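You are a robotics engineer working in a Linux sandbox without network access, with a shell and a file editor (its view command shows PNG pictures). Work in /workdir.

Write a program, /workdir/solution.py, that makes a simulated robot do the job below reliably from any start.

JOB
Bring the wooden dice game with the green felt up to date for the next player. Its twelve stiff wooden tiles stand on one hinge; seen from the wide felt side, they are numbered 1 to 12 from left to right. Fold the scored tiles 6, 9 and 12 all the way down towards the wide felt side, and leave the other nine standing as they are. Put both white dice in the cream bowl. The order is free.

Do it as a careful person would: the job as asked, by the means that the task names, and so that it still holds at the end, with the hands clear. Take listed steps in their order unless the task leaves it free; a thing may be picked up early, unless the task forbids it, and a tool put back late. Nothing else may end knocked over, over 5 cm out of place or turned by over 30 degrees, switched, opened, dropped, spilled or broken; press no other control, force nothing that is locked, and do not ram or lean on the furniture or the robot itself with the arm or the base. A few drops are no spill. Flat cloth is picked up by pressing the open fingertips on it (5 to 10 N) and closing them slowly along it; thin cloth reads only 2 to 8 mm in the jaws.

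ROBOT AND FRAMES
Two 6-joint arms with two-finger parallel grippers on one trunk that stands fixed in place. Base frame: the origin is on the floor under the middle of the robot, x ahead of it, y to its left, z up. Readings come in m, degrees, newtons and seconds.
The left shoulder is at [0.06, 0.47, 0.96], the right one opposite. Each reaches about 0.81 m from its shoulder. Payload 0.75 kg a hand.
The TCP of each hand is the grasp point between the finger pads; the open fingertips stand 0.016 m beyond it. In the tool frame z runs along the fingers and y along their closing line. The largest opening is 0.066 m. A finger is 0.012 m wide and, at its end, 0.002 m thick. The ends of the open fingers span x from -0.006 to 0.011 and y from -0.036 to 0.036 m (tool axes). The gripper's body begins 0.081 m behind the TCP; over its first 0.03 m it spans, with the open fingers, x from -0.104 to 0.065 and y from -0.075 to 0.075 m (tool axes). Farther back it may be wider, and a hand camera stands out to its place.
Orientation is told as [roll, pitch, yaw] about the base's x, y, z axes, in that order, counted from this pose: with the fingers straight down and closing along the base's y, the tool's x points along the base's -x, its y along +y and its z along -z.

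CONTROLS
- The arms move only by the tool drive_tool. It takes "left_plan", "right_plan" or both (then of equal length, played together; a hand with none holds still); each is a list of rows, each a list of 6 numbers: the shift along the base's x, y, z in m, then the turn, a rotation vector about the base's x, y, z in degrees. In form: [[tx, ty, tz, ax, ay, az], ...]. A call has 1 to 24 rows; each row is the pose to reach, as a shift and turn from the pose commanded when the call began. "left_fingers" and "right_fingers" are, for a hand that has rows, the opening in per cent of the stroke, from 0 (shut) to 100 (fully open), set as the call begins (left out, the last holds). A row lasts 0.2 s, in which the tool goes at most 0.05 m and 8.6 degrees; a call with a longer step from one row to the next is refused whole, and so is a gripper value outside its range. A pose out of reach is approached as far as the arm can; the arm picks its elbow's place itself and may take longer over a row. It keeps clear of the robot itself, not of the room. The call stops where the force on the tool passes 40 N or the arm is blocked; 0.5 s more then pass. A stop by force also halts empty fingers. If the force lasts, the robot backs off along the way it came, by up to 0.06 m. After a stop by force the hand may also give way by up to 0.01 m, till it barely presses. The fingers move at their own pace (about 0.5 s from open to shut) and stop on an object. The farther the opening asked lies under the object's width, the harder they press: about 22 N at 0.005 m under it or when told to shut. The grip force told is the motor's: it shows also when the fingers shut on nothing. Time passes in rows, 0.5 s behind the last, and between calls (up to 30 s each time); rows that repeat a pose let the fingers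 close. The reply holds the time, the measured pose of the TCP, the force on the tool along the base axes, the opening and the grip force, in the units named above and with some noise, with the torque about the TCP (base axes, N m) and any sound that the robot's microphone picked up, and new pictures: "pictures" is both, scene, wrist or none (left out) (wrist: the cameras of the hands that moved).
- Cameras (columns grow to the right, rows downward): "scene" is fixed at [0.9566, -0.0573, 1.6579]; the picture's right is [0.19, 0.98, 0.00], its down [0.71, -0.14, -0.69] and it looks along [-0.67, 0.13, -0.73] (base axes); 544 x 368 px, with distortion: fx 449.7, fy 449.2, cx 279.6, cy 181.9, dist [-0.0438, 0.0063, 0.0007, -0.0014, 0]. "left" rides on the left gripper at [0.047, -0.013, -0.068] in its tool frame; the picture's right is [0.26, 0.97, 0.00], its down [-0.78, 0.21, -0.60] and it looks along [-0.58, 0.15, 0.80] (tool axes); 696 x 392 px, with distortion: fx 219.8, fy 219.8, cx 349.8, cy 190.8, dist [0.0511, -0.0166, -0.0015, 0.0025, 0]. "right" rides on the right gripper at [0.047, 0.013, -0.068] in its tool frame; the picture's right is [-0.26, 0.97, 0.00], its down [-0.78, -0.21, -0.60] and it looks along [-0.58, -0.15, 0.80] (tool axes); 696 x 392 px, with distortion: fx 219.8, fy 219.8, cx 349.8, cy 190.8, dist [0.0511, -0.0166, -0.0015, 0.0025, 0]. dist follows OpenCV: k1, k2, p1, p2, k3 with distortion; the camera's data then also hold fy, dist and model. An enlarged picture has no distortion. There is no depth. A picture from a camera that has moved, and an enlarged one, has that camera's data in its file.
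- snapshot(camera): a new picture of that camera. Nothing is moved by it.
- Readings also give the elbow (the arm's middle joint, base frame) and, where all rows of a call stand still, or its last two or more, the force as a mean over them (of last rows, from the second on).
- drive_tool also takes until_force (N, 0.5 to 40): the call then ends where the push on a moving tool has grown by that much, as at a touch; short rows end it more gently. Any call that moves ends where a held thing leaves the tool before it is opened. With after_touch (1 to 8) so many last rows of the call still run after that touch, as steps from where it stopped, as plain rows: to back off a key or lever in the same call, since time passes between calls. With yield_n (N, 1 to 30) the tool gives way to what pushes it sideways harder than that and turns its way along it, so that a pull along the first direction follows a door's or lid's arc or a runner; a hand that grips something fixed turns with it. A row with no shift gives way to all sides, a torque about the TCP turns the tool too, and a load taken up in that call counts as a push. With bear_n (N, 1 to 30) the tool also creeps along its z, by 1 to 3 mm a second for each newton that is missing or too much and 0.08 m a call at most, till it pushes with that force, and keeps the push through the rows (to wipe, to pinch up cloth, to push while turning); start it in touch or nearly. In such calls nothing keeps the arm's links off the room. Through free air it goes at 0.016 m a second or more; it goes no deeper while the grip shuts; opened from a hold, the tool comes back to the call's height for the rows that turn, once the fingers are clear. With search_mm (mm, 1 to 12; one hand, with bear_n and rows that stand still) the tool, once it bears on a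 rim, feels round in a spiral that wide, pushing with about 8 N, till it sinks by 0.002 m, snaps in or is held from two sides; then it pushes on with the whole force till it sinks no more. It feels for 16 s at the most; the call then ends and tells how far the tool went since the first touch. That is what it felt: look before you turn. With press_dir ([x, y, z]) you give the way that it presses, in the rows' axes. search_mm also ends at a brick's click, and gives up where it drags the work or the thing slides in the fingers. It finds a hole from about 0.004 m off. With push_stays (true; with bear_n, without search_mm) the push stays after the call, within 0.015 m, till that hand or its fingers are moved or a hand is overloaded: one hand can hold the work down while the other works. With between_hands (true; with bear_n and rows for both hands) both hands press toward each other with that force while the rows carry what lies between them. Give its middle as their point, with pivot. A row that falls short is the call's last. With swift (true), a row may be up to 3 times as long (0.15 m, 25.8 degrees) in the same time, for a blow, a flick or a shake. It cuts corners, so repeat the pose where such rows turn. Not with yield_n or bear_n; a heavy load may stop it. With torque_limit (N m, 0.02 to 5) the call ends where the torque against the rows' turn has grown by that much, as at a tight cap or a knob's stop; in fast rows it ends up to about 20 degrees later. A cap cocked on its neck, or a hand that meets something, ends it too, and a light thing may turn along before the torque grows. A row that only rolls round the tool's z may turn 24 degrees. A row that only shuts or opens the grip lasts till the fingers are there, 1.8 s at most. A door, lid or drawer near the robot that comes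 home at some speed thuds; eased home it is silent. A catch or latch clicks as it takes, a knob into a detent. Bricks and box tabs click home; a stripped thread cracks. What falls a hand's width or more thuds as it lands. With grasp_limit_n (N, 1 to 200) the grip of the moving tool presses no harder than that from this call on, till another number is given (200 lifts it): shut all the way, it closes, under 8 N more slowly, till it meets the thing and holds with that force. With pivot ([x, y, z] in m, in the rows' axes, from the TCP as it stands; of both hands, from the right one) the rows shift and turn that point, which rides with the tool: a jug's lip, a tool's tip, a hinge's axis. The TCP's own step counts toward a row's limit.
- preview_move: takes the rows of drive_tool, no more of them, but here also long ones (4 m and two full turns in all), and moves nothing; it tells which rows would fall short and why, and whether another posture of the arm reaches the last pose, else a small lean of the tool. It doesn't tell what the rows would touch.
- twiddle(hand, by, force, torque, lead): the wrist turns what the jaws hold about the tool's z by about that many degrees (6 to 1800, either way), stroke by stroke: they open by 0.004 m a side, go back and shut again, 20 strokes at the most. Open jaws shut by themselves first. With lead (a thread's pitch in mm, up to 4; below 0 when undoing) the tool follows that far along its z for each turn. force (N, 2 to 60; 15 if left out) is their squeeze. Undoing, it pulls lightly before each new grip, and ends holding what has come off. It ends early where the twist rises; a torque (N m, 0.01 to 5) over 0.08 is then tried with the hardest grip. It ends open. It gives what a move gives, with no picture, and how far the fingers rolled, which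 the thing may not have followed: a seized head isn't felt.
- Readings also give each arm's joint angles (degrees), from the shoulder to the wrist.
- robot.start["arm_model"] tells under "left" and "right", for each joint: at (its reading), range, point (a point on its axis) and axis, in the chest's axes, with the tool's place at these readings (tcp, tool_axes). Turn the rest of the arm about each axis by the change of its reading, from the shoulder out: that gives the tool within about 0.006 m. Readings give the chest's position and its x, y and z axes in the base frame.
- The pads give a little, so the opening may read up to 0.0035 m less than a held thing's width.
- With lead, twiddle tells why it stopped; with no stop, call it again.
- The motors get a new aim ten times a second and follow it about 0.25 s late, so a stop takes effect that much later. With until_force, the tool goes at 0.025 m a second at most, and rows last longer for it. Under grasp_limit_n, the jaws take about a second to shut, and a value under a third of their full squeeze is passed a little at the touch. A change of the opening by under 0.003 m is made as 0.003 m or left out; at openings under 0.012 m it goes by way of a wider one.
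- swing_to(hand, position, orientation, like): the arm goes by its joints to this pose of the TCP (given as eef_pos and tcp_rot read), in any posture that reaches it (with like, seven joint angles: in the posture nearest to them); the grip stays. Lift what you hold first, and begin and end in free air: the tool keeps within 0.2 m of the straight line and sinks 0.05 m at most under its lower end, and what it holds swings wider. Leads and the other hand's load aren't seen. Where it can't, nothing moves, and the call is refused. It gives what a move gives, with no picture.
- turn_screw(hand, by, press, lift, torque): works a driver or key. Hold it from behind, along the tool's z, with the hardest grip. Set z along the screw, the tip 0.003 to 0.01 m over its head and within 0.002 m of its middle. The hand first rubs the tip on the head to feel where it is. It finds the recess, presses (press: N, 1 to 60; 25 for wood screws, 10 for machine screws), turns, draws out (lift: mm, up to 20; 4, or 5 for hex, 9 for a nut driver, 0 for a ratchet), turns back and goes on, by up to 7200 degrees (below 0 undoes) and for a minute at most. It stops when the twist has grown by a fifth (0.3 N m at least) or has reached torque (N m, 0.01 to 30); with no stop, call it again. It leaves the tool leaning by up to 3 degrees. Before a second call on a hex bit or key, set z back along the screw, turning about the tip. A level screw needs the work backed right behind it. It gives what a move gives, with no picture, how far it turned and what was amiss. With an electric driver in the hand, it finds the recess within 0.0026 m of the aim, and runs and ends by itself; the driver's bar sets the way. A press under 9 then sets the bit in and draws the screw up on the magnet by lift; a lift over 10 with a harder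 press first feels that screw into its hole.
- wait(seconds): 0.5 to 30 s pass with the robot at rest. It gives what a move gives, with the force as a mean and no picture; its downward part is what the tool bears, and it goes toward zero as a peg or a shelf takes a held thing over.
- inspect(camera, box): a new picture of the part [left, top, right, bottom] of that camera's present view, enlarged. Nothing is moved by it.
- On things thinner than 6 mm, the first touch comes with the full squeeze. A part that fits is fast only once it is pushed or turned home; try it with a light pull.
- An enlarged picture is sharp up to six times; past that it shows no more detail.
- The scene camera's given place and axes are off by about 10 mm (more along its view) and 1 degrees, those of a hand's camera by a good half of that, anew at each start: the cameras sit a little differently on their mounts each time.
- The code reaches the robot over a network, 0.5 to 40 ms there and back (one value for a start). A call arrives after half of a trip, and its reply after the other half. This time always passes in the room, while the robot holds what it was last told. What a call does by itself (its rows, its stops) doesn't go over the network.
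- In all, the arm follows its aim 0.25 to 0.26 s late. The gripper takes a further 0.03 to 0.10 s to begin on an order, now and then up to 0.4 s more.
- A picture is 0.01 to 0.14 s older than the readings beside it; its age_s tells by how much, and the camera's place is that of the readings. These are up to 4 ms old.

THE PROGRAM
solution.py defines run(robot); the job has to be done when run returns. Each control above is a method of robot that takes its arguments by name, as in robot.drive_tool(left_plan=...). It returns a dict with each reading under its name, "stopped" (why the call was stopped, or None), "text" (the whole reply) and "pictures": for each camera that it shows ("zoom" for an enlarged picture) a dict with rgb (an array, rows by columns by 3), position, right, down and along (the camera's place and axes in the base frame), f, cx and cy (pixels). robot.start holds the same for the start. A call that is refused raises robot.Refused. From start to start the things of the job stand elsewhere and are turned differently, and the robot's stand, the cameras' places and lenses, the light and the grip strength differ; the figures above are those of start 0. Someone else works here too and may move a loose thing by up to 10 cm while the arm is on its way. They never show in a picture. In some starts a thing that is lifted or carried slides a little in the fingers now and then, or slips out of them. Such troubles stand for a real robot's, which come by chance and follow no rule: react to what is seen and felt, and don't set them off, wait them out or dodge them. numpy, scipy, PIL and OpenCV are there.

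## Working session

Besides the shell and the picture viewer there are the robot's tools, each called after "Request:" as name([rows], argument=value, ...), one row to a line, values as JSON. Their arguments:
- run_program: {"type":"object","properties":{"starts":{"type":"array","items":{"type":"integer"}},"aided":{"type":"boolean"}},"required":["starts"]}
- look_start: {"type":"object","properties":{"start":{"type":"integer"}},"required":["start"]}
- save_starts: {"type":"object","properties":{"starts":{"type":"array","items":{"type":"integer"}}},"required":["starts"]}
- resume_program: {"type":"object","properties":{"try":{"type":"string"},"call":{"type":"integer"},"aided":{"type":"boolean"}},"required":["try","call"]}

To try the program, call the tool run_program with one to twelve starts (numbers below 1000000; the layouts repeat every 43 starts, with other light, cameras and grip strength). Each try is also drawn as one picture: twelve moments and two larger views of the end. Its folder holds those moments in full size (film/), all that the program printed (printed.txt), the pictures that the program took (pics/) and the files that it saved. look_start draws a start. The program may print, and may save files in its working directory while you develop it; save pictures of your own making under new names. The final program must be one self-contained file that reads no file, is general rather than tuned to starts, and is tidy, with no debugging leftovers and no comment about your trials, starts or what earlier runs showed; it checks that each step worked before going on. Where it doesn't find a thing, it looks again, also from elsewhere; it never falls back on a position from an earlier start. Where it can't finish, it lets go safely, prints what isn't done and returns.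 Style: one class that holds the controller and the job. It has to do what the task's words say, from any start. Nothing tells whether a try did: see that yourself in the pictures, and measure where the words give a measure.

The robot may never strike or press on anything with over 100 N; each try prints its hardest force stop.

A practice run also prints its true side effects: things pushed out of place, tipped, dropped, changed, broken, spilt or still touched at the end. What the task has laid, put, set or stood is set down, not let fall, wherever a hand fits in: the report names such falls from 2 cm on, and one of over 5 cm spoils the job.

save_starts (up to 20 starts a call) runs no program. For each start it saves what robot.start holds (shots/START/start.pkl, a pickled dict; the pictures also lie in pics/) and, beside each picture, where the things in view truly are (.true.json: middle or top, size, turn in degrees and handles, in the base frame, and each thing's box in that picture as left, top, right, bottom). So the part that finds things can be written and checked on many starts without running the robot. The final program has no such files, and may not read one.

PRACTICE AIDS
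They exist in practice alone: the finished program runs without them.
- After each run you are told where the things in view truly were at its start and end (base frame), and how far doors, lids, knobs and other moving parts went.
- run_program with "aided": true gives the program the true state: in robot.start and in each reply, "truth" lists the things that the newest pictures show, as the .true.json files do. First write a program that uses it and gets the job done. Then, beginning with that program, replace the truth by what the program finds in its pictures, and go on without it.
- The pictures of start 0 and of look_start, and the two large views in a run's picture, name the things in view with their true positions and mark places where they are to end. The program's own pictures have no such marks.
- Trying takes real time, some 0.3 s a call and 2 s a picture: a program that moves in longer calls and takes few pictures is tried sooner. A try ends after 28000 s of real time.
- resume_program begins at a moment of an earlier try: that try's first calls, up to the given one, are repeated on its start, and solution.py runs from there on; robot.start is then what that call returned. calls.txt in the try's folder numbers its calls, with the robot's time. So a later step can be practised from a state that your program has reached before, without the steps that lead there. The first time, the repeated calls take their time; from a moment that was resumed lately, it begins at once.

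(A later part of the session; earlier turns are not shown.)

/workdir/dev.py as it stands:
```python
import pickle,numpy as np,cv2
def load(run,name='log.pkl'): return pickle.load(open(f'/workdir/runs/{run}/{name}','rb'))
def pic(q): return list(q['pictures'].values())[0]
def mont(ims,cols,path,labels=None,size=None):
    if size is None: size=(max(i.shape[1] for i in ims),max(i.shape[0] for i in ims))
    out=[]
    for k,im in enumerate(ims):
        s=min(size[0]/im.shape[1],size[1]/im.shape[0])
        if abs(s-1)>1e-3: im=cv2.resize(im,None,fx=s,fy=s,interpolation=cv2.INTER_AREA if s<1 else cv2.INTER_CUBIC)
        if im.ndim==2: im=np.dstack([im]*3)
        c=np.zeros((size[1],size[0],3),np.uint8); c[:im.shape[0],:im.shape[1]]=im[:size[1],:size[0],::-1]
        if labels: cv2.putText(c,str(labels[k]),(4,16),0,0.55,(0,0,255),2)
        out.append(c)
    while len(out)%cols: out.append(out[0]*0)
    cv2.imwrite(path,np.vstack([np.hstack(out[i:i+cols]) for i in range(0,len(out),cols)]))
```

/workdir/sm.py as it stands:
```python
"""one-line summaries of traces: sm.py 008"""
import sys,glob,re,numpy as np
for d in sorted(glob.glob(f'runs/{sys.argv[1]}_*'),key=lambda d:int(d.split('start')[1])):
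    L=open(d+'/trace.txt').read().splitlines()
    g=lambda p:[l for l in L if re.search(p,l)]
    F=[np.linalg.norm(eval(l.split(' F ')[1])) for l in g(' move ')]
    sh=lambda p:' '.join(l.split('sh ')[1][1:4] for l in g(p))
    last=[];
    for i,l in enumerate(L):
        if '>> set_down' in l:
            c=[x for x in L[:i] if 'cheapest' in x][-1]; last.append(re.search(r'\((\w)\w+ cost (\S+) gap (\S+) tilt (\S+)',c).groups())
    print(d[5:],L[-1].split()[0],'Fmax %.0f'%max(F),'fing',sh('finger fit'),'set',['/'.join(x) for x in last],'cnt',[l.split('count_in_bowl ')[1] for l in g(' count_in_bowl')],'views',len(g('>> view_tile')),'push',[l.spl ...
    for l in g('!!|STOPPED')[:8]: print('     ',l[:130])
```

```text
truly, at the start (base frame, m): number twelve tile middle [0.473, -0.091, 0.967], turned to -0.0 degrees (shut 0.0, open 120.0); number nine tile middle [0.473, -0.169, 0.967], turned to -0.0 degrees (shut 0.0, open 120.0); number six tile middle [0.473, -0.247, 0.967], turned to -0.0 degrees (shut 0.0, open 120.0); dice middle [0.403, 0.07, 0.928], turned 171.0 degrees; bowl middle [0.577, 0.074, 0.951], turned 151.0 degrees; dice middle [0.376, 0.035, 0.928], turned 73.0 degrees; number seven tile middle [0.473, -0.221, 0.967], turned to -0.0 degrees (shut 0.0, open 120.0); number eight tile middle [0.473, -0.195, 0.967], turned to -0.0 degrees (shut 0.0, open 120.0); number five tile middle [0.473, -0.273, 0.967], turned to -0.0 degrees (shut 0.0, open 120.0); number four tile middle [0.473, -0.299, 0.967], turned to -0.0 degrees (shut 0.0, open 120.0); number ten tile middle [0.473, -0.143, 0.967], turned to -0.0 degrees (shut 0.0, open 120.0); number three tile middle [0.473, -0.325, 0.967], turned to -0.0 degrees (shut 0.0, open 120.0); number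 eleven tile middle [0.473, -0.117, 0.967], turned to -0.0 degrees (shut 0.0, open 120.0); number two tile middle [0.473, -0.351, 0.967], turned to -0.0 degrees (shut 0.0, open 120.0); number one tile middle [0.473, -0.377, 0.967], turned to -0.0 degrees (shut 0.0, open 120.0); dice game middle [0.55, -0.234, 0.937], turned 90.0 degrees
truly, at the end (base frame, m): number twelve tile middle [0.5, -0.091, 0.944], turned to 120.0 degrees (shut 0.0, open 120.0); number nine tile middle [0.5, -0.169, 0.944], turned to 120.0 degrees (shut 0.0, open 120.0); number six tile middle [0.5, -0.247, 0.944], turned to 120.0 degrees (shut 0.0, open 120.0); dice middle [0.578, 0.065, 0.935], turned -133.0 degrees; bowl middle [0.577, 0.074, 0.951], turned 151.0 degrees; dice middle [0.57, 0.086, 0.935], turned 147.0 degrees; number one tile middle [0.473, -0.377, 0.967], turned to -0.0 degrees (shut 0.0, open 120.0); number two tile middle [0.473, -0.351, 0.967], turned to -0.0 degrees (shut 0.0, open 120.0); number three tile middle [0.473, -0.325, 0.967], turned to -0.0 degrees (shut 0.0, open 120.0); number four tile middle [0.473, -0.299, 0.967], turned to -0.0 degrees (shut 0.0, open 120.0); number five tile middle [0.473, -0.273, 0.967], turned to -0.0 degrees (shut 0.0, open 120.0); number seven tile middle [0.473, -0.221, 0.967], turned to -0.0 degrees (shut 0.0, open 120.0); number eight tile middle [0.473, -0.195, 0.967], turned to -0.0 degrees (shut 0.0, open 120.0); number ten tile middle [0.473, -0.143, 0.967], turned to -0.0 degrees (shut 0.0, open 120.0); dice game middle [0.55, -0.234, 0.937], turned 90.0 degrees
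truly, parts that move: number twelve tile turns from 0 (shut) to 120 (open) degrees: -0 at the start, -0 to 120 on the way, 120 at the end; number nine tile turns from 0 (shut) to 120 (open) degrees: -0 at the start, -0 to 120 on the way, 120 at the end; number six tile turns from 0 (shut) to 120 (open) degrees: -0 at the start, -0 to 120 on the way, 120 at the end; number seven tile turns from 0 (shut) to 120 (open) degrees: -0 at the start, -0 to -0 on the way, -0 at the end; number eight tile turns from 0 (shut) to 120 (open) degrees: -0 at the start, -0 to -0 on the way, -0 at the end; number five tile turns from 0 (shut) to 120 (open) degrees: -0 at the start, -0 to -0 on the way, -0 at the end; number four tile turns from 0 (shut) to 120 (open) degrees: -0 at the start, -0 to -0 on the way, -0 at the end; number ten tile turns from 0 (shut) to 120 (open) degrees: -0 at the start, -0 to -0 on the way, -0 at the end
Trouble: the die is not where it was seen
Done.

start 191: the program ran to its end; ended at 181 s after 168 calls; force stops 0; side effects: none; picture: runs/024_start191/film.png
truly, at the start (base frame, m): number twelve tile middle [0.351, -0.14, 0.967], turned to -0.0 degrees (shut 0.0, open 120.0); number nine tile middle [0.351, -0.218, 0.967], turned to -0.0 degrees (shut 0.0, open 120.0); number six tile middle [0.351, -0.296, 0.967], turned to -0.0 degrees (shut 0.0, open 120.0); dice middle [0.291, -0.17, 0.928], turned -153.0 degrees; bowl middle [0.448, 0.067, 0.951], turned 40.0 degrees; dice middle [0.295, 0.131, 0.928], turned 155.0 degrees; number seven tile middle [0.351, -0.27, 0.967], turned to -0.0 degrees (shut 0.0, open 120.0); number eight tile middle [0.351, -0.244, 0.967], turned to -0.0 degrees (shut 0.0, open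 120.0); number five tile middle [0.351, -0.322, 0.967], turned to -0.0 degrees (shut 0.0, open 120.0); number four tile middle [0.351, -0.348, 0.967], turned to -0.0 degrees (shut 0.0, open 120.0); number ten tile middle [0.351, -0.192, 0.967], turned to -0.0 degrees (shut 0.0, open 120.0); number three tile middle [0.351, -0.374, 0.967], turned to -0.0 degrees (shut 0.0, open 120.0); number eleven tile middle [0.351, -0.166, 0.967], turned to -0.0 degrees (shut 0.0, open 120.0); number two tile middle [0.351, -0.4, 0.967], turned to -0.0 degrees (shut 0.0, open 120.0); number one tile middle [0.351, -0.426, 0.967], turned to -0.0 degrees (shut 0.0, open 120.0); dice game middle [0.428, -0.283, 0.937], turned 90.0 degrees
truly, at the end (base frame, m): number twelve tile middle [0.378, -0.14, 0.944], turned to 120.0 degrees (shut 0.0, open 120.0); number nine tile middle [0.378, -0.218, 0.944], turned to 120.0 degrees (shut 0.0, open 120.0); number six tile middle [0.378, -0.296, 0.944], turned to 120.0 degrees (shut 0.0, open 120.0); dice middle [0.458, 0.083, 0.935], turned 1.0 degrees; bowl middle [0.448, 0.067, 0.951], turned 40.0 degrees; dice middle [0.463, 0.052, 0.935], turned 106.0 degrees; number one tile middle [0.351, -0.426, 0.967], turned to -0.0 degrees (shut 0.0, open 120.0); number two tile middle [0.351, -0.4, 0.967], turned to -0.0 degrees (shut 0.0, open 120.0); number three tile middle [0.351, -0.374, 0.967], turned to -0.0 degrees (shut 0.0, open 120.0); number four tile middle [0.351, -0.348, 0.967], turned to -0.0 degrees (shut 0.0, open 120.0); number five tile middle [0.351, -0.322, 0.967], turned to -0.0 degrees (shut 0.0, open 120.0); number seven tile middle [0.351, -0.27, 0.967], turned to -0.0 degrees (shut 0.0, open 120.0); number eight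 tile middle [0.351, -0.244, 0.967], turned to -0.0 degrees (shut 0.0, open 120.0); dice game middle [0.428, -0.283, 0.937], turned 90.0 degrees; number ten tile middle [0.351, -0.192, 0.967], turned to -0.0 degrees (shut 0.0, open 120.0); number eleven tile middle [0.351, -0.166, 0.967], turned to -0.0 degrees (shut 0.0, open 120.0)
truly, parts that move: number twelve tile turns from 0 (shut) to 120 (open) degrees: -0 at the start, -0 to 120 on the way, 120 at the end; number nine tile turns from 0 (shut) to 120 (open) degrees: -0 at the start, -0 to 120 on the way, 120 at the end; number six tile turns from 0 (shut) to 120 (open) degrees: -0 at the start, -0 to 120 on the way, 120 at the end; number seven tile turns from 0 (shut) to 120 (open) degrees: -0 at the start, -0 to -0 on the way, -0 at the end; number eight tile turns from 0 (shut) to 120 (open) degrees: -0 at the start, -0 to -0 on the way, -0 at the end; number five tile turns from 0 (shut) to 120 (open) degrees: -0 at the start, -0 to -0 on the way, -0 at the end; number four tile turns from 0 (shut) to 120 (open) degrees: -0 at the start, -0 to -0 on the way, -0 at the end; number ten tile turns from 0 (shut) to 120 (open) degrees: -0 at the start, -0 to -0 on the way, -0 at the end
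Done.

start 192: the program ran to its end; ended at 203 s after 169 calls; force stops 0; side effects: none; picture: runs/024_start192/film.png
truly, at the start (base frame, m): number twelve tile middle [0.48, -0.09, 0.967], turned to -0.0 degrees (shut 0.0, open 120.0); number nine tile middle [0.48, -0.168, 0.967], turned to -0.0 degrees (shut 0.0, open 120.0); number six tile middle [0.48, -0.246, 0.967], turned to -0.0 degrees (shut 0.0, open 120.0); dice middle [0.314, -0.005, 0.928], turned 61.0 degrees; bowl middle [0.601, 0.047, 0.951], turned 145.0 degrees; dice middle [0.295, 0.142, 0.928], turned -114.0 degrees; number seven tile middle [0.48, -0.22, 0.967], turned to -0.0 degrees (shut 0.0, open 120.0); number eight tile middle [0.48, -0.194, 0.967], turned to -0.0 degrees (shut 0.0, open 120.0); number five tile middle [0.48, -0.272, 0.967], turned to -0.0 degrees (shut 0.0, open 120.0); number ten tile middle [0.48, -0.142, 0.967], turned to -0.0 degrees (shut 0.0, open 120.0); number four tile middle [0.48, -0.298, 0.967], turned to -0.0 degrees (shut 0.0, open 120.0); number eleven tile middle [0.48, -0.116, 0.967], turned to -0.0 degrees (shut 0.0, open 120.0); number three tile middle [0.48, -0.324, 0.967], turned to -0.0 degrees (shut 0.0, open 120.0); number two tile middle [0.48, -0.35, 0.967], turned to -0.0 degrees (shut 0.0, open 120.0); number one tile middle [0.48, -0.376, 0.967], turned to -0.0 degrees (shut 0.0, open 120.0); dice game middle [0.557, -0.233, 0.937], turned 90.0 degrees
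truly, at the end (base frame, m): number twelve tile middle [0.507, -0.09, 0.944], turned to 120.0 degrees (shut 0.0, open 120.0); number nine tile middle [0.507, -0.168, 0.944], turned to 120.0 degrees (shut 0.0, open 120.0); number six tile middle [0.507, -0.246, 0.944], turned to 120.0 degrees (shut 0.0, open 120.0); dice middle [0.608, 0.045, 0.935], turned 55.0 degrees; bowl middle [0.602, 0.05, 0.951], turned 148.0 degrees; dice middle [0.595, 0.056, 0.935], turned -134.0 degrees; number one tile middle [0.48, -0.376, 0.967], turned to -0.0 degrees (shut 0.0, open 120.0); number two tile middle [0.48, -0.35, 0.967], turned to -0.0 degrees (shut 0.0, open 120.0); number three tile middle [0.48, -0.324, 0.967], turned to -0.0 degrees (shut 0.0, open 120.0); number four tile middle [0.48, -0.298, 0.967], turned to -0.0 degrees (shut 0.0, open 120.0); number five tile middle [0.48, -0.272, 0.967], turned to -0.0 degrees (shut 0.0, open 120.0); number seven tile middle [0.48, -0.22, 0.967], turned to -0.0 degrees (shut 0.0, open 120.0); number eight tile middle [0.48, -0.194, 0.967], turned to -0.0 degrees (shut 0.0, open 120.0); number ten tile middle [0.48, -0.142, 0.967], turned to -0.0 degrees (shut 0.0, open 120.0); dice game middle [0.557, -0.233, 0.937], turned 90.0 degrees
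truly, parts that move: number twelve tile turns from 0 (shut) to 120 (open) degrees: -0 at the start, -0 to 120 on the way, 120 at the end; number nine tile turns from 0 (shut) to 120 (open) degrees: -0 at the start, -0 to 120 on the way, 120 at the end; number six tile turns from 0 (shut) to 120 (open) degrees: -0 at the start, -0 to 120 on the way, 120 at the end; number seven tile turns from 0 (shut) to 120 (open) degrees: -0 at the start, -0 to -0 on the way, -0 at the end; number eight tile turns from 0 (shut) to 120 (open) degrees: -0 at the start, -0 to -0 on the way, -0 at the end; number five tile turns from 0 (shut) to 120 (open) degrees: -0 at the start, -0 to -0 on the way, -0 at the end; number ten tile turns from 0 (shut) to 120 (open) degrees: -0 at the start, -0 to -0 on the way, -0 at the end; number four tile turns from 0 (shut) to 120 (open) degrees: -0 at the start, -0 to -0 on the way, -0 at the end
Done.

start 193: the program ran to its end; ended at 171 s after 161 calls; force stops 0; side effects: none; picture: runs/024_start193/film.png
truly, at the start (base frame, m): number twelve tile middle [0.473, -0.227, 0.967], turned to -0.0 degrees (shut 0.0, open 120.0); number nine tile middle [0.473, -0.305, 0.967], turned to -0.0 degrees (shut 0.0, open 120.0); number six tile middle [0.473, -0.383, 0.967], turned to -0.0 degrees (shut 0.0, open 120.0); dice middle [0.355, -0.05, 0.928], turned 14.0 degrees; bowl middle [0.531, 0.068, 0.951], turned 90.0 degrees; dice middle [0.393, -0.037, 0.928], turned -150.0 degrees; number ten tile middle [0.473, -0.279, 0.967], turned to -0.0 degrees (shut 0.0, open 120.0); number eight tile middle [0.473, -0.331, 0.967], turned to -0.0 degrees (shut 0.0, open 120.0); number eleven tile middle [0.473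, -0.253, 0.967], turned to -0.0 degrees (shut 0.0, open 120.0); number seven tile middle [0.473, -0.357, 0.967], turned to -0.0 degrees (shut 0.0, open 120.0); number five tile middle [0.473, -0.409, 0.967], turned to -0.0 degrees (shut 0.0, open 120.0); number four tile middle [0.473, -0.435, 0.967], turned to -0.0 degrees (shut 0.0, open 120.0); number three tile middle [0.473, -0.461, 0.967], turned to -0.0 degrees (shut 0.0, open 120.0); number two tile middle [0.473, -0.487, 0.967], turned to -0.0 degrees (shut 0.0, open 120.0); number one tile middle [0.473, -0.513, 0.967], turned to -0.0 degrees (shut 0.0, open 120.0); dice game middle [0.55, -0.37, 0.937], turned 90.0 degrees
truly, at the end (base frame, m): number twelve tile middle [0.5, -0.227, 0.944], turned to 120.0 degrees (shut 0.0, open 120.0); number nine tile middle [0.5, -0.305, 0.944], turned to 120.0 degrees (shut 0.0, open 120.0); number six tile middle [0.5, -0.383, 0.944], turned to 120.0 degrees (shut 0.0, open 120.0); dice middle [0.52, 0.079, 0.935], turned 45.0 degrees; bowl middle [0.531, 0.068, 0.951], turned 90.0 degrees; dice middle [0.54, 0.068, 0.935], turned -136.0 degrees; number three tile middle [0.473, -0.461, 0.967], turned to -0.0 degrees (shut 0.0, open 120.0); number two tile middle [0.473, -0.487, 0.967], turned to -0.0 degrees (shut 0.0, open 120.0); number four tile middle [0.473, -0.435, 0.967], turned to -0.0 degrees (shut 0.0, open 120.0); number one tile middle [0.473, -0.513, 0.967], turned to -0.0 degrees (shut 0.0, open 120.0); number five tile middle [0.473, -0.409, 0.967], turned to -0.0 degrees (shut 0.0, open 120.0); number seven tile middle [0.473, -0.357, 0.967], turned to -0.0 degrees (shut 0.0, open 120.0); number eight tile middle [0.473, -0.331, 0.967], turned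 to -0.0 degrees (shut 0.0, open 120.0); number ten tile middle [0.473, -0.279, 0.967], turned to -0.0 degrees (shut 0.0, open 120.0); number eleven tile middle [0.473, -0.253, 0.967], turned to -0.0 degrees (shut 0.0, open 120.0); dice game middle [0.55, -0.37, 0.937], turned 90.0 degrees
truly, parts that move: number twelve tile turns from 0 (shut) to 120 (open) degrees: -0 at the start, -0 to 120 on the way, 120 at the end; number nine tile turns from 0 (shut) to 120 (open) degrees: -0 at the start, -0 to 120 on the way, 120 at the end; number six tile turns from 0 (shut) to 120 (open) degrees: -0 at the start, -0 to 120 on the way, 120 at the end; number ten tile turns from 0 (shut) to 120 (open) degrees: -0 at the start, -0 to -0 on the way, -0 at the end; number eight tile turns from 0 (shut) to 120 (open) degrees: -0 at the start, -0 to -0 on the way, -0 at the end; number eleven tile turns from 0 (shut) to 120 (open) degrees: -0 at the start, -0 to -0 on the way, -0 at the end; number seven tile turns from 0 (shut) to 120 (open) degrees: -0 at the start, -0 to -0 on the way, -0 at the end; number five tile turns from 0 (shut) to 120 (open) degrees: -0 at the start, -0 to -0 on the way, -0 at the end
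Done.

start 194: the program ran to its end; ended at 191 s after 176 calls; force stops 0; side effects: none; picture: runs/024_start194/film.png
truly, at the start (base frame, m): number twelve tile middle [0.473, -0.134, 0.967], turned to -0.0 degrees (shut 0.0, open 120.0); number nine tile middle [0.473, -0.212, 0.967], turned to -0.0 degrees (shut 0.0, open 120.0); number six tile middle [0.473, -0.29, 0.967], turned to -0.0 degrees (shut 0.0, open 120.0); dice middle [0.367, -0.105, 0.928], turned 42.0 degrees; bowl middle [0.581, 0.047, 0.951], turned -90.0 degrees; dice middle [0.513, 0.147, 0.928], turned 60.0 degrees; number seven tile middle [0.473, -0.264, 0.967], turned to -0.0 degrees (shut 0.0, open 120.0); number five tile middle [0.473, -0.316, 0.967], turned to -0.0 degrees (shut 0.0, open 120.0); number eight tile middle [0.473, -0.238, 0.967], turned to -0.0 degrees (shut 0.0, open 120.0); number four tile middle [0.473, -0.342, 0.967], turned to -0.0 degrees (shut 0.0, open 120.0); number three tile middle [0.473, -0.368, 0.967], turned to -0.0 degrees (shut 0.0, open 120.0); number ten tile middle [0.473, -0.186, 0.967], turned to -0.0 degrees (shut 0.0, open 120.0); number two tile middle [0.473, -0.394, 0.967], turned to -0.0 degrees (shut 0.0, open 120.0); number eleven tile middle [0.473, -0.16, 0.967], turned to -0.0 degrees (shut 0.0, open 120.0); number one tile middle [0.473, -0.42, 0.967], turned to -0.0 degrees (shut 0.0, open 120.0); dice game middle [0.55, -0.277, 0.937], turned 90.0 degrees
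truly, at the end (base frame, m): number twelve tile middle [0.5, -0.134, 0.944], turned to 120.0 degrees (shut 0.0, open 120.0); number nine tile middle [0.5, -0.212, 0.944], turned to 120.0 degrees (shut 0.0, open 120.0); number six tile middle [0.5, -0.29, 0.944], turned to 120.0 degrees (shut 0.0, open 120.0); dice middle [0.59, 0.038, 0.935], turned 86.0 degrees; bowl middle [0.581, 0.047, 0.951], turned -90.0 degrees; dice middle [0.566, 0.064, 0.935], turned 16.0 degrees; number one tile middle [0.473, -0.42, 0.967], turned to -0.0 degrees (shut 0.0, open 120.0); number two tile middle [0.473, -0.394, 0.967], turned to -0.0 degrees (shut 0.0, open 120.0); number three tile middle [0.473, -0.368, 0.967], turned to -0.0 degrees (shut 0.0, open 120.0); number four tile middle [0.473, -0.342, 0.967], turned to -0.0 degrees (shut 0.0, open 120.0); number five tile middle [0.473, -0.316, 0.967], turned to -0.0 degrees (shut 0.0, open 120.0); number seven tile middle [0.473, -0.264, 0.967], turned to -0.0 degrees (shut 0.0, open 120.0); number eight tile middle [0.473, -0.238, 0.967], turned to -0.0 degrees (shut 0.0, open 120.0); number ten tile middle [0.473, -0.186, 0.967], turned to -0.0 degrees (shut 0.0, open 120.0); dice game middle [0.55, -0.277, 0.937], turned 90.0 degrees; number eleven tile middle [0.473, -0.16, 0.967], turned to -0.0 degrees (shut 0.0, open 120.0)
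truly, parts that move: number twelve tile turns from 0 (shut) to 120 (open) degrees: -0 at the start, -0 to 120 on the way, 120 at the end; number nine tile turns from 0 (shut) to 120 (open) degrees: -0 at the start, -0 to 120 on the way, 120 at the end; number six tile turns from 0 (shut) to 120 (open) degrees: -0 at the start, -0 to 120 on the way, 120 at the end; number seven tile turns from 0 (shut) to 120 (open) degrees: -0 at the start, -0 to -0 on the way, -0 at the end; number five tile turns from 0 (shut) to 120 (open) degrees: -0 at the start, -0 to -0 on the way, -0 at the end; number eight tile turns from 0 (shut) to 120 (open) degrees: -0 at the start, -0 to -0 on the way, -0 at the end; number four tile turns from 0 (shut) to 120 (open) degrees: -0 at the start, -0 to -0 on the way, -0 at the end; number three tile turns from 0 (shut) to 120 (open) degrees: -0 at the start, -0 to -0 on the way, -0 at the end
Done.

start 196: the program ran to its end; ended at 179 s after 169 calls; force stops 0; side effects: none; picture: runs/024_start196/film.png
truly, at the start (base frame, m): number twelve tile middle [0.456, -0.14, 0.967], turned to -0.0 degrees (shut 0.0, open 120.0); number nine tile middle [0.456, -0.218, 0.967], turned to -0.0 degrees (shut 0.0, open 120.0); number six tile middle [0.456, -0.296, 0.967], turned to -0.0 degrees (shut 0.0, open 120.0); dice middle [0.412, -0.026, 0.928], turned -43.0 degrees; bowl middle [0.525, 0.125, 0.951], turned -134.0 degrees; dice middle [0.37, -0.011, 0.928], turned 26.0 degrees; number seven tile middle [0.456, -0.27, 0.967], turned to -0.0 degrees (shut 0.0, open 120.0); number five tile middle [0.456, -0.322, 0.967], turned to -0.0 degrees (shut 0.0, open 120.0); number eight tile middle [0.456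, -0.244, 0.967], turned to -0.0 degrees (shut 0.0, open 120.0); number four tile middle [0.456, -0.348, 0.967], turned to -0.0 degrees (shut 0.0, open 120.0); number three tile middle [0.456, -0.374, 0.967], turned to -0.0 degrees (shut 0.0, open 120.0); number ten tile middle [0.456, -0.192, 0.967], turned to -0.0 degrees (shut 0.0, open 120.0); number two tile middle [0.456, -0.4, 0.967], turned to -0.0 degrees (shut 0.0, open 120.0); number eleven tile middle [0.456, -0.166, 0.967], turned to -0.0 degrees (shut 0.0, open 120.0); number one tile middle [0.456, -0.426, 0.967], turned to -0.0 degrees (shut 0.0, open 120.0); dice game middle [0.533, -0.283, 0.937], turned 90.0 degrees
truly, at the end (base frame, m): number twelve tile middle [0.483, -0.14, 0.944], turned to 120.0 degrees (shut 0.0, open 120.0); number nine tile middle [0.483, -0.218, 0.944], turned to 120.0 degrees (shut 0.0, open 120.0); number six tile middle [0.483, -0.296, 0.944], turned to 120.0 degrees (shut 0.0, open 120.0); dice middle [0.542, 0.109, 0.935], turned -28.0 degrees; bowl middle [0.525, 0.125, 0.951], turned -134.0 degrees; dice middle [0.516, 0.131, 0.935], turned 53.0 degrees; number one tile middle [0.456, -0.426, 0.967], turned to -0.0 degrees (shut 0.0, open 120.0); number two tile middle [0.456, -0.4, 0.967], turned to -0.0 degrees (shut 0.0, open 120.0); number three tile middle [0.456, -0.374, 0.967], turned to -0.0 degrees (shut 0.0, open 120.0); number four tile middle [0.456, -0.348, 0.967], turned to -0.0 degrees (shut 0.0, open 120.0); number five tile middle [0.456, -0.322, 0.967], turned to -0.0 degrees (shut 0.0, open 120.0); number seven tile middle [0.456, -0.27, 0.967], turned to -0.0 degrees (shut 0.0, open 120.0); number eight tile middle [0.456, -0.244, 0.967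], turned to -0.0 degrees (shut 0.0, open 120.0); number ten tile middle [0.456, -0.192, 0.967], turned to -0.0 degrees (shut 0.0, open 120.0); dice game middle [0.533, -0.283, 0.937], turned 90.0 degrees; number eleven tile middle [0.456, -0.166, 0.967], turned to -0.0 degrees (shut 0.0, open 120.0)
truly, parts that move: number twelve tile turns from 0 (shut) to 120 (open) degrees: -0 at the start, -0 to 120 on the way, 120 at the end; number nine tile turns from 0 (shut) to 120 (open) degrees: -0 at the start, -0 to 120 on the way, 120 at the end; number six tile turns from 0 (shut) to 120 (open) degrees: -0 at the start, -0 to 120 on the way, 120 at the end; number seven tile turns from 0 (shut) to 120 (open) degrees: -0 at the start, -0 to -0 on the way, -0 at the end; number five tile turns from 0 (shut) to 120 (open) degrees: -0 at the start, -0 to -0 on the way, -0 at the end; number eight tile turns from 0 (shut) to 120 (open) degrees: -0 at the start, -0 to -0 on the way, -0 at the end; number four tile turns from 0 (shut) to 120 (open) degrees: -0 at the start, -0 to -0 on the way, -0 at the end; number three tile turns from 0 (shut) to 120 (open) degrees: -0 at the start, -0 to -0 on the way, -0 at the end
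Done.

start 198: the program ran to its end; ended at 170 s after 162 calls; force stops 0; side effects: none; picture: runs/024_start198/film.png
truly, at the start (base frame, m): number twelve tile middle [0.423, -0.241, 0.967], turned to -0.0 degrees (shut 0.0, open 120.0); number nine tile middle [0.423, -0.319, 0.967], turned to -0.0 degrees (shut 0.0, open 120.0); number six tile middle [0.423, -0.397, 0.967], turned to -0.0 degrees (shut 0.0, open 120.0); dice middle [0.318, -0.06, 0.928], turned 105.0 degrees; bowl middle [0.573, -0.116, 0.951], turned 89.0 degrees; dice middle [0.47, 0.094, 0.928], turned 148.0 degrees; number seven tile middle [0.423, -0.371, 0.967], turned to -0.0 degrees (shut 0.0, open 120.0); number eight tile middle [0.423, -0.345, 0.967], turned to -0.0 degrees (shut 0.0, open 120.0); number five tile middle [0.423, -0.423, 0.967], turned to -0.0 degrees (shut 0.0, open 120.0); number four tile middle [0.423, -0.449, 0.967], turned to -0.0 degrees (shut 0.0, open 120.0); number ten tile middle [0.423, -0.293, 0.967], turned to -0.0 degrees (shut 0.0, open 120.0); number three tile middle [0.423, -0.475, 0.967], turned to -0.0 degrees (shut 0.0, open 120.0); number eleven tile middle [0.423, -0.267, 0.967], turned to -0.0 degrees (shut 0.0, open 120.0); number two tile middle [0.423, -0.501, 0.967], turned to -0.0 degrees (shut 0.0, open 120.0); number one tile middle [0.423, -0.527, 0.967], turned to -0.0 degrees (shut 0.0, open 120.0); dice game middle [0.5, -0.384, 0.937], turned 90.0 degrees
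truly, at the end (base frame, m): number twelve tile middle [0.45, -0.241, 0.944], turned to 120.0 degrees (shut 0.0, open 120.0); number nine tile middle [0.45, -0.319, 0.944], turned to 120.0 degrees (shut 0.0, open 120.0); number six tile middle [0.45, -0.397, 0.944], turned to 120.0 degrees (shut 0.0, open 120.0); dice middle [0.568, -0.121, 0.935], turned 119.0 degrees; bowl middle [0.573, -0.116, 0.951], turned 89.0 degrees; dice middle [0.584, -0.115, 0.935], turned 120.0 degrees; number three tile middle [0.423, -0.475, 0.967], turned to -0.0 degrees (shut 0.0, open 120.0); number four tile middle [0.423, -0.449, 0.967], turned to -0.0 degrees (shut 0.0, open 120.0); number two tile middle [0.423, -0.501, 0.967], turned to -0.0 degrees (shut 0.0, open 120.0); number five tile middle [0.423, -0.423, 0.967], turned to -0.0 degrees (shut 0.0, open 120.0); number one tile middle [0.423, -0.527, 0.967], turned to -0.0 degrees (shut 0.0, open 120.0); number seven tile middle [0.423, -0.371, 0.967], turned to -0.0 degrees (shut 0.0, open 120.0); number eight tile middle [0.423, -0.345, 0.967], turned to -0.0 degrees (shut 0.0, open 120.0); number ten tile middle [0.423, -0.293, 0.967], turned to -0.0 degrees (shut 0.0, open 120.0); number eleven tile middle [0.423, -0.267, 0.967], turned to -0.0 degrees (shut 0.0, open 120.0); dice game middle [0.5, -0.384, 0.937], turned 90.0 degrees
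truly, parts that move: number twelve tile turns from 0 (shut) to 120 (open) degrees: -0 at the start, -0 to 120 on the way, 120 at the end; number nine tile turns from 0 (shut) to 120 (open) degrees: -0 at the start, -0 to 120 on the way, 120 at the end; number six tile turns from 0 (shut) to 120 (open) degrees: -0 at the start, -0 to 120 on the way, 120 at the end; number seven tile turns from 0 (shut) to 120 (open) degrees: -0 at the start, -0 to -0 on the way, -0 at the end; number eight tile turns from 0 (shut) to 120 (open) degrees: -0 at the start, -0 to -0 on the way, -0 at the end; number five tile turns from 0 (shut) to 120 (open) degrees: -0 at the start, -0 to -0 on the way, -0 at the end; number four tile turns from 0 (shut) to 120 (open) degrees: -0 at the start, -0 to -0 on the way, -0 at the end; number ten tile turns from 0 (shut) to 120 (open) degrees: -0 at the start, -0 to -0 on the way, -0 at the end
Done.

start 200: the program ran to its end; ended at 175 s after 159 calls; force stops 0; side effects: none; picture: runs/024_start200/film.png
truly, at the start (base frame, m): number twelve tile middle [0.412, -0.09, 0.967], turned to -0.0 degrees (shut 0.0, open 120.0); number nine tile middle [0.412, -0.168, 0.967], turned to -0.0 degrees (shut 0.0, open 120.0); number six tile middle [0.412, -0.246, 0.967], turned to -0.0 degrees (shut 0.0, open 120.0); dice middle [0.408, -0.018, 0.928], turned 78.0 degrees; bowl middle [0.484, 0.129, 0.951], turned 41.0 degrees; dice middle [0.364, 0.078, 0.928], turned 0.0 degrees; number five tile middle [0.412, -0.272, 0.967], turned to -0.0 degrees (shut 0.0, open 120.0); number four tile middle [0.412, -0.298, 0.967], turned to -0.0 degrees (shut 0.0, open 120.0); number three tile middle [0.412, -0.324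, 0.967], turned to -0.0 degrees (shut 0.0, open 120.0); number seven tile middle [0.412, -0.22, 0.967], turned to -0.0 degrees (shut 0.0, open 120.0); number two tile middle [0.412, -0.35, 0.967], turned to -0.0 degrees (shut 0.0, open 120.0); number eight tile middle [0.412, -0.194, 0.967], turned to -0.0 degrees (shut 0.0, open 120.0); number one tile middle [0.412, -0.376, 0.967], turned to -0.0 degrees (shut 0.0, open 120.0); number ten tile middle [0.412, -0.142, 0.967], turned to -0.0 degrees (shut 0.0, open 120.0); number eleven tile middle [0.412, -0.116, 0.967], turned to -0.0 degrees (shut 0.0, open 120.0); dice game middle [0.489, -0.233, 0.937], turned 90.0 degrees
truly, at the end (base frame, m): number twelve tile middle [0.439, -0.09, 0.944], turned to 120.0 degrees (shut 0.0, open 120.0); number nine tile middle [0.439, -0.168, 0.944], turned to 120.0 degrees (shut 0.0, open 120.0); number six tile middle [0.439, -0.246, 0.944], turned to 120.0 degrees (shut 0.0, open 120.0); dice middle [0.473, 0.14, 0.935], turned 66.0 degrees; bowl middle [0.484, 0.129, 0.951], turned 41.0 degrees; dice middle [0.496, 0.117, 0.935], turned -38.0 degrees; number one tile middle [0.412, -0.376, 0.967], turned to -0.0 degrees (shut 0.0, open 120.0); number two tile middle [0.412, -0.35, 0.967], turned to -0.0 degrees (shut 0.0, open 120.0); number three tile middle [0.412, -0.324, 0.967], turned to -0.0 degrees (shut 0.0, open 120.0); number four tile middle [0.412, -0.298, 0.967], turned to -0.0 degrees (shut 0.0, open 120.0); number five tile middle [0.412, -0.272, 0.967], turned to -0.0 degrees (shut 0.0, open 120.0); number seven tile middle [0.412, -0.22, 0.967], turned to -0.0 degrees (shut 0.0, open 120.0); number eight tile middle [0.412, -0.194, 0.967], turned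 to -0.0 degrees (shut 0.0, open 120.0); dice game middle [0.489, -0.233, 0.937], turned 90.0 degrees; number ten tile middle [0.412, -0.142, 0.967], turned to -0.0 degrees (shut 0.0, open 120.0); number eleven tile middle [0.412, -0.116, 0.967], turned to -0.0 degrees (shut 0.0, open 120.0)
truly, parts that move: number twelve tile turns from 0 (shut) to 120 (open) degrees: -0 at the start, -0 to 120 on the way, 120 at the end; number nine tile turns from 0 (shut) to 120 (open) degrees: -0 at the start, -0 to 120 on the way, 120 at the end; number six tile turns from 0 (shut) to 120 (open) degrees: -0 at the start, -0 to 120 on the way, 120 at the end; number five tile turns from 0 (shut) to 120 (open) degrees: -0 at the start, -0 to -0 on the way, -0 at the end; number four tile turns from 0 (shut) to 120 (open) degrees: -0 at the start, -0 to -0 on the way, -0 at the end; number three tile turns from 0 (shut) to 120 (open) degrees: -0 at the start, -0 to -0 on the way, -0 at the end; number seven tile turns from 0 (shut) to 120 (open) degrees: -0 at the start, -0 to -0 on the way, -0 at the end; number two tile turns from 0 (shut) to 120 (open) degrees: -0 at the start, -0 to -0 on the way, -0 at the end
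Done.

start 201: the program ran to its end; ended at 178 s after 169 calls; force stops 0; side effects: none; picture: runs/024_start201/film.png
truly, at the start (base frame, m): number twelve tile middle [0.373, -0.14, 0.967], turned to -0.0 degrees (shut 0.0, open 120.0); number nine tile middle [0.373, -0.218, 0.967], turned to -0.0 degrees (shut 0.0, open 120.0); number six tile middle [0.373, -0.296, 0.967], turned to -0.0 degrees (shut 0.0, open 120.0); dice middle [0.327, -0.059, 0.928], turned -160.0 degrees; bowl middle [0.455, 0.018, 0.951], turned -108.0 degrees; dice middle [0.33, 0.026, 0.928], turned 113.0 degrees; number two tile middle [0.373, -0.4, 0.967], turned to -0.0 degrees (shut 0.0, open 120.0); number one tile middle [0.373, -0.426, 0.967], turned to -0.0 degrees (shut 0.0, open 120.0); number three tile middle [0.373, -0.374, 0.967], turned to -0.0 degrees (shut 0.0, open 120.0); number four tile middle [0.373, -0.348, 0.967], turned to -0.0 degrees (shut 0.0, open 120.0); number five tile middle [0.373, -0.322, 0.967], turned to -0.0 degrees (shut 0.0, open 120.0); number seven tile middle [0.373, -0.27, 0.967], turned to -0.0 degrees (shut 0.0, open 120.0); number eight tile middle [0.373, -0.244, 0.967], turned to -0.0 degrees (shut 0.0, open 120.0); number ten tile middle [0.373, -0.192, 0.967], turned to -0.0 degrees (shut 0.0, open 120.0); dice game middle [0.45, -0.283, 0.937], turned 90.0 degrees; number eleven tile middle [0.373, -0.166, 0.967], turned to -0.0 degrees (shut 0.0, open 120.0)
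truly, at the end (base frame, m): number twelve tile middle [0.4, -0.14, 0.944], turned to 120.0 degrees (shut 0.0, open 120.0); number nine tile middle [0.4, -0.218, 0.944], turned to 120.0 degrees (shut 0.0, open 120.0); number six tile middle [0.4, -0.296, 0.944], turned to 120.0 degrees (shut 0.0, open 120.0); dice middle [0.448, 0.024, 0.935], turned -137.0 degrees; bowl middle [0.455, 0.018, 0.951], turned -108.0 degrees; dice middle [0.477, -0.003, 0.938], turned 134.0 degrees; number one tile middle [0.373, -0.426, 0.967], turned to -0.0 degrees (shut 0.0, open 120.0); number two tile middle [0.373, -0.4, 0.967], turned to -0.0 degrees (shut 0.0, open 120.0); number three tile middle [0.373, -0.374, 0.967], turned to -0.0 degrees (shut 0.0, open 120.0); number four tile middle [0.373, -0.348, 0.967], turned to -0.0 degrees (shut 0.0, open 120.0); number five tile middle [0.373, -0.322, 0.967], turned to -0.0 degrees (shut 0.0, open 120.0); number seven tile middle [0.373, -0.27, 0.967], turned to -0.0 degrees (shut 0.0, open 120.0); number eight tile middle [0.373, -0.244, 0.967], turned to -0.0 degrees (shut 0.0, open 120.0); dice game middle [0.45, -0.283, 0.937], turned 90.0 degrees; number ten tile middle [0.373, -0.192, 0.967], turned to -0.0 degrees (shut 0.0, open 120.0); number eleven tile middle [0.373, -0.166, 0.967], turned to -0.0 degrees (shut 0.0, open 120.0)
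truly, parts that move: number twelve tile turns from 0 (shut) to 120 (open) degrees: -0 at the start, -0 to 120 on the way, 120 at the end; number nine tile turns from 0 (shut) to 120 (open) degrees: -0 at the start, -0 to 120 on the way, 120 at the end; number six tile turns from 0 (shut) to 120 (open) degrees: -0 at the start, -0 to 120 on the way, 120 at the end; number two tile turns from 0 (shut) to 120 (open) degrees: -0 at the start, -0 to -0 on the way, -0 at the end; number one tile turns from 0 (shut) to 120 (open) degrees: -0 at the start, -0 to -0 on the way, -0 at the end; number three tile turns from 0 (shut) to 120 (open) degrees: -0 at the start, -0 to -0 on the way, -0 at the end; number four tile turns from 0 (shut) to 120 (open) degrees: -0 at the start, -0 to -0 on the way, -0 at the end; number five tile turns from 0 (shut) to 120 (open) degrees: -0 at the start, -0 to -0 on the way, -0 at the end
Done.
```

```bash
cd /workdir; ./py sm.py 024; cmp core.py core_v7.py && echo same
```

```text
024_start147 187/50 Fmax 34 fing .99 .93 set ['r/5.5/0.0/30', 'l/12.7/0.0/33'] cnt ['1 -> 1', '2 -> 2'] views 5 push ['12', '9', '6'] failfit b0 g0 d3 reads 5
      73/28 !! pick RuntimeError('the die is not where it was seen')
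024_start174 177/43 Fmax 39 fing .00 .88 set ['l/14.5/0.0/45', 'l/22.6/0.0/39'] cnt ['1 -> 1', '2 -> 2'] views 5 push ['12', '9', '6'] failfit b0 g0 d0 reads 5
024_start185 201/60 Fmax 34 fing .00 .81 set ['r/23.7/0.0/0', 'r/14.5/0.0/45', 'l/8.9/0.0/36'] cnt ['1 -> 1', '2 -> 2'] views 5 push ['12', '9', '6'] failfit b0 g0 d9 reads 6
024_start188 181/49 Fmax 34 fing .00 .91 set ['l/4.0/0.0/27', 'l/7.6/0.0/24'] cnt ['1 -> 1', '2 -> 2'] views 5 push ['12', '9', '6'] failfit b0 g0 d1 reads 5
      68/25 !! pick RuntimeError('the die is not where it was seen')
024_start191 168/45 Fmax 35 fing .00 .97 set ['r/4.9/0.0/30', 'l/2.8/0.0/18'] cnt ['1 -> 1', '2 -> 2'] views 5 push ['12', '9', '6'] failfit b0 g0 d1 reads 6
024_start192 169/44 Fmax 34 fing .00 .87 set ['l/8.2/0.0/36', 'l/15.3/0.0/30'] cnt ['1 -> 1', '2 -> 2'] views 6 push ['12', '9', '6'] failfit b0 g0 d0 reads 6
024_start193 161/43 Fmax 31 fing .00 .91 set ['l/2.1/0.0/21', 'l/4.6/0.0/21'] cnt ['1 -> 1', '2 -> 2'] views 5 push ['12', '9', '6'] failfit b0 g0 d0 reads 5
024_start194 176/51 Fmax 37 fing .00 .97 set ['l/6.0/0.0/33', 'l/9.2/0.0/30'] cnt ['1 -> 1', '2 -> 2'] views 5 push ['12', '9', '6'] failfit b0 g0 d7 reads 5
024_start196 169/47 Fmax 31 fing .00 .97 set ['l/1.0/0.0/15', 'l/2.7/0.0/18'] cnt ['1 -> 1', '2 -> 2'] views 5 push ['12', '9', '6'] failfit b3 g0 d0 reads 5
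024_start198 162/45 Fmax 34 fing .96 .97 set ['r/2.2/0.0/21', 'r/6.1/0.0/27'] cnt ['1 -> 1', '2 -> 2'] views 5 push ['12', '9', '6'] failfit b0 g0 d1 reads 6
024_start200 159/44 Fmax 31 fing .00 .90 set ['l/0.6/0.0/9', 'l/1.6/0.0/12'] cnt ['1 -> 1', '2 -> 2'] views 5 push ['12', '9', '6'] failfit b0 g0 d1 reads 5
024_start201 169/46 Fmax 33 fing .94 .87 set ['l/1.2/0.0/18', 'l/3.3/0.0/21'] cnt ['1 -> 1', '2 -> 2'] views 5 push ['12', '9', '6'] failfit b0 g0 d2 reads 6
same
```

```bash
cd /workdir; for s in 147 188; do echo == $s; grep -B16 -A1 '!!' runs/024_start$s/trace.txt | grep -v ' move \|steer' | cut -c1-160; done; cat od.py
```

```text
== 147
62/24 >> pick left fit([0.5175, 0.1223, 0.9289] yaw 21 skew [0.0, 0.0, 0.0] n 68 sh 0.94)
62/24 cheapest plan(left cost 1.5 gap 0.0 tilt 16 head -69 end [0.5179, 0.1211, 0.9246])
64/24 grip left 0.066 0.0659
67/26     die_ou fit([0.5059, 0.1081, 0.9342] yaw 24 skew [-0.2, -0.4, 0.0] n 56 sh 0.78)
67/26 fit_die left [0.506, 0.104, 0.9288] True
67/26 cheapest plan(left cost 1.3 gap 0.0 tilt 16 head -66 end [0.5064, 0.1069, 0.9298])
68/26 grip left 0.044 0.0439
73/28     die_ou fit([0.5138, 0.1173, 0.9315] yaw 23 skew [-3.3, 4.0, 0.0] n 68 sh 0.94)
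73/28 fit_die left [0.5059, 0.1081, 0.9342] True
73/28 !! pick RuntimeError('the die is not where it was seen')
== 188
59/21 cheapest plan(left cost 1.1 gap 0.0 tilt 12 head -12 end [0.3834, 0.0351, 0.923])
59/21 cheapest plan(right cost 1.9 gap 0.0 tilt 20 head 78 end [0.3828, 0.0368, 0.9232])
59/21 >> pick left fit([0.3825, 0.0353, 0.9274] yaw 78 skew [0.5, -0.6, 0.0] n 72 sh 1.00)
59/21 cheapest plan(left cost 1.1 gap 0.0 tilt 12 head -12 end [0.3834, 0.0351, 0.923])
60/21 grip left 0.066 0.0658
63/23     die_ou fit([0.3799, 0.0336, 0.9298] yaw 77 skew [-0.1, -0.6, -0.0] n 70 sh 0.97)
63/23 fit_die left [0.38, 0.034, 0.9292] True
63/23 cheapest plan(left cost 1.1 gap 0.0 tilt 12 head -13 end [0.3808, 0.0334, 0.9254])
64/23 grip left 0.044 0.0437
68/25     die_ou fit([0.3672, 0.0252, 0.9318] yaw 4 skew [-0.1, 0.0, 0.0] n 13 sh 0.18)
68/25 fit_die left [0.3799, 0.0336, 0.9298] False
68/25 !! pick RuntimeError('the die is not where it was seen')
"""od.py run:i  die fit overlay"""
import sys,rv,re,cv2,numpy as np,core
from core import *
from dev import mont
ims=[];lab=[]
for a in sys.argv[1:]:
    run,i=a.split(':'); j,v=rv.view(run,int(i)); im=v.rgb.copy()
    guess=[np.array(eval(m[1])) for l in open(f'runs/{run}/trace.txt') for m in [re.match(r'\d+/%s fit_die \w+ (\[.*\])'%i,l)] if m][0]
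    j.zoom=lambda view,*a:view; got=[]; fe=core.fit_edges
    core.fit_edges=lambda *a,**k:(got.append(fe(*a,**k)),got[-1])[1]; j.fit_die(v,guess); core.fit_edges=fe; f=got[0]
    for p in project(v,die_outline(v,*f.seen)[0][0]): cv2.circle(im,tuple(p.round().astype(int)),2,(255,0,0),-1)
    ims.append(im); lab.append(a[4:]+' %.2f'%f.share); print(a,f.origin.round(4),round(np.degrees(bearing(f.rot[:,0]))),np.degrees(f.skew).round(1))
mont(ims,3,'v1.png',lab,(480,270))
```

```bash
cd /workdir; ./py od.py 024_start147:26 024_start147:28 024_start188:23 024_start188:25
```

```text
024_start147:26 [0.5059 0.1081 0.9342] 24 [-0.2 -0.4  0. ]
024_start147:28 [0.5138 0.1173 0.9315] 23 [-3.3  4.   0. ]
024_start188:23 [0.3799 0.0336 0.9298] 77 [-0.1 -0.6 -0. ]
024_start188:25 [0.3672 0.025  0.9317] 4 [-0.1  0.   0. ]
```

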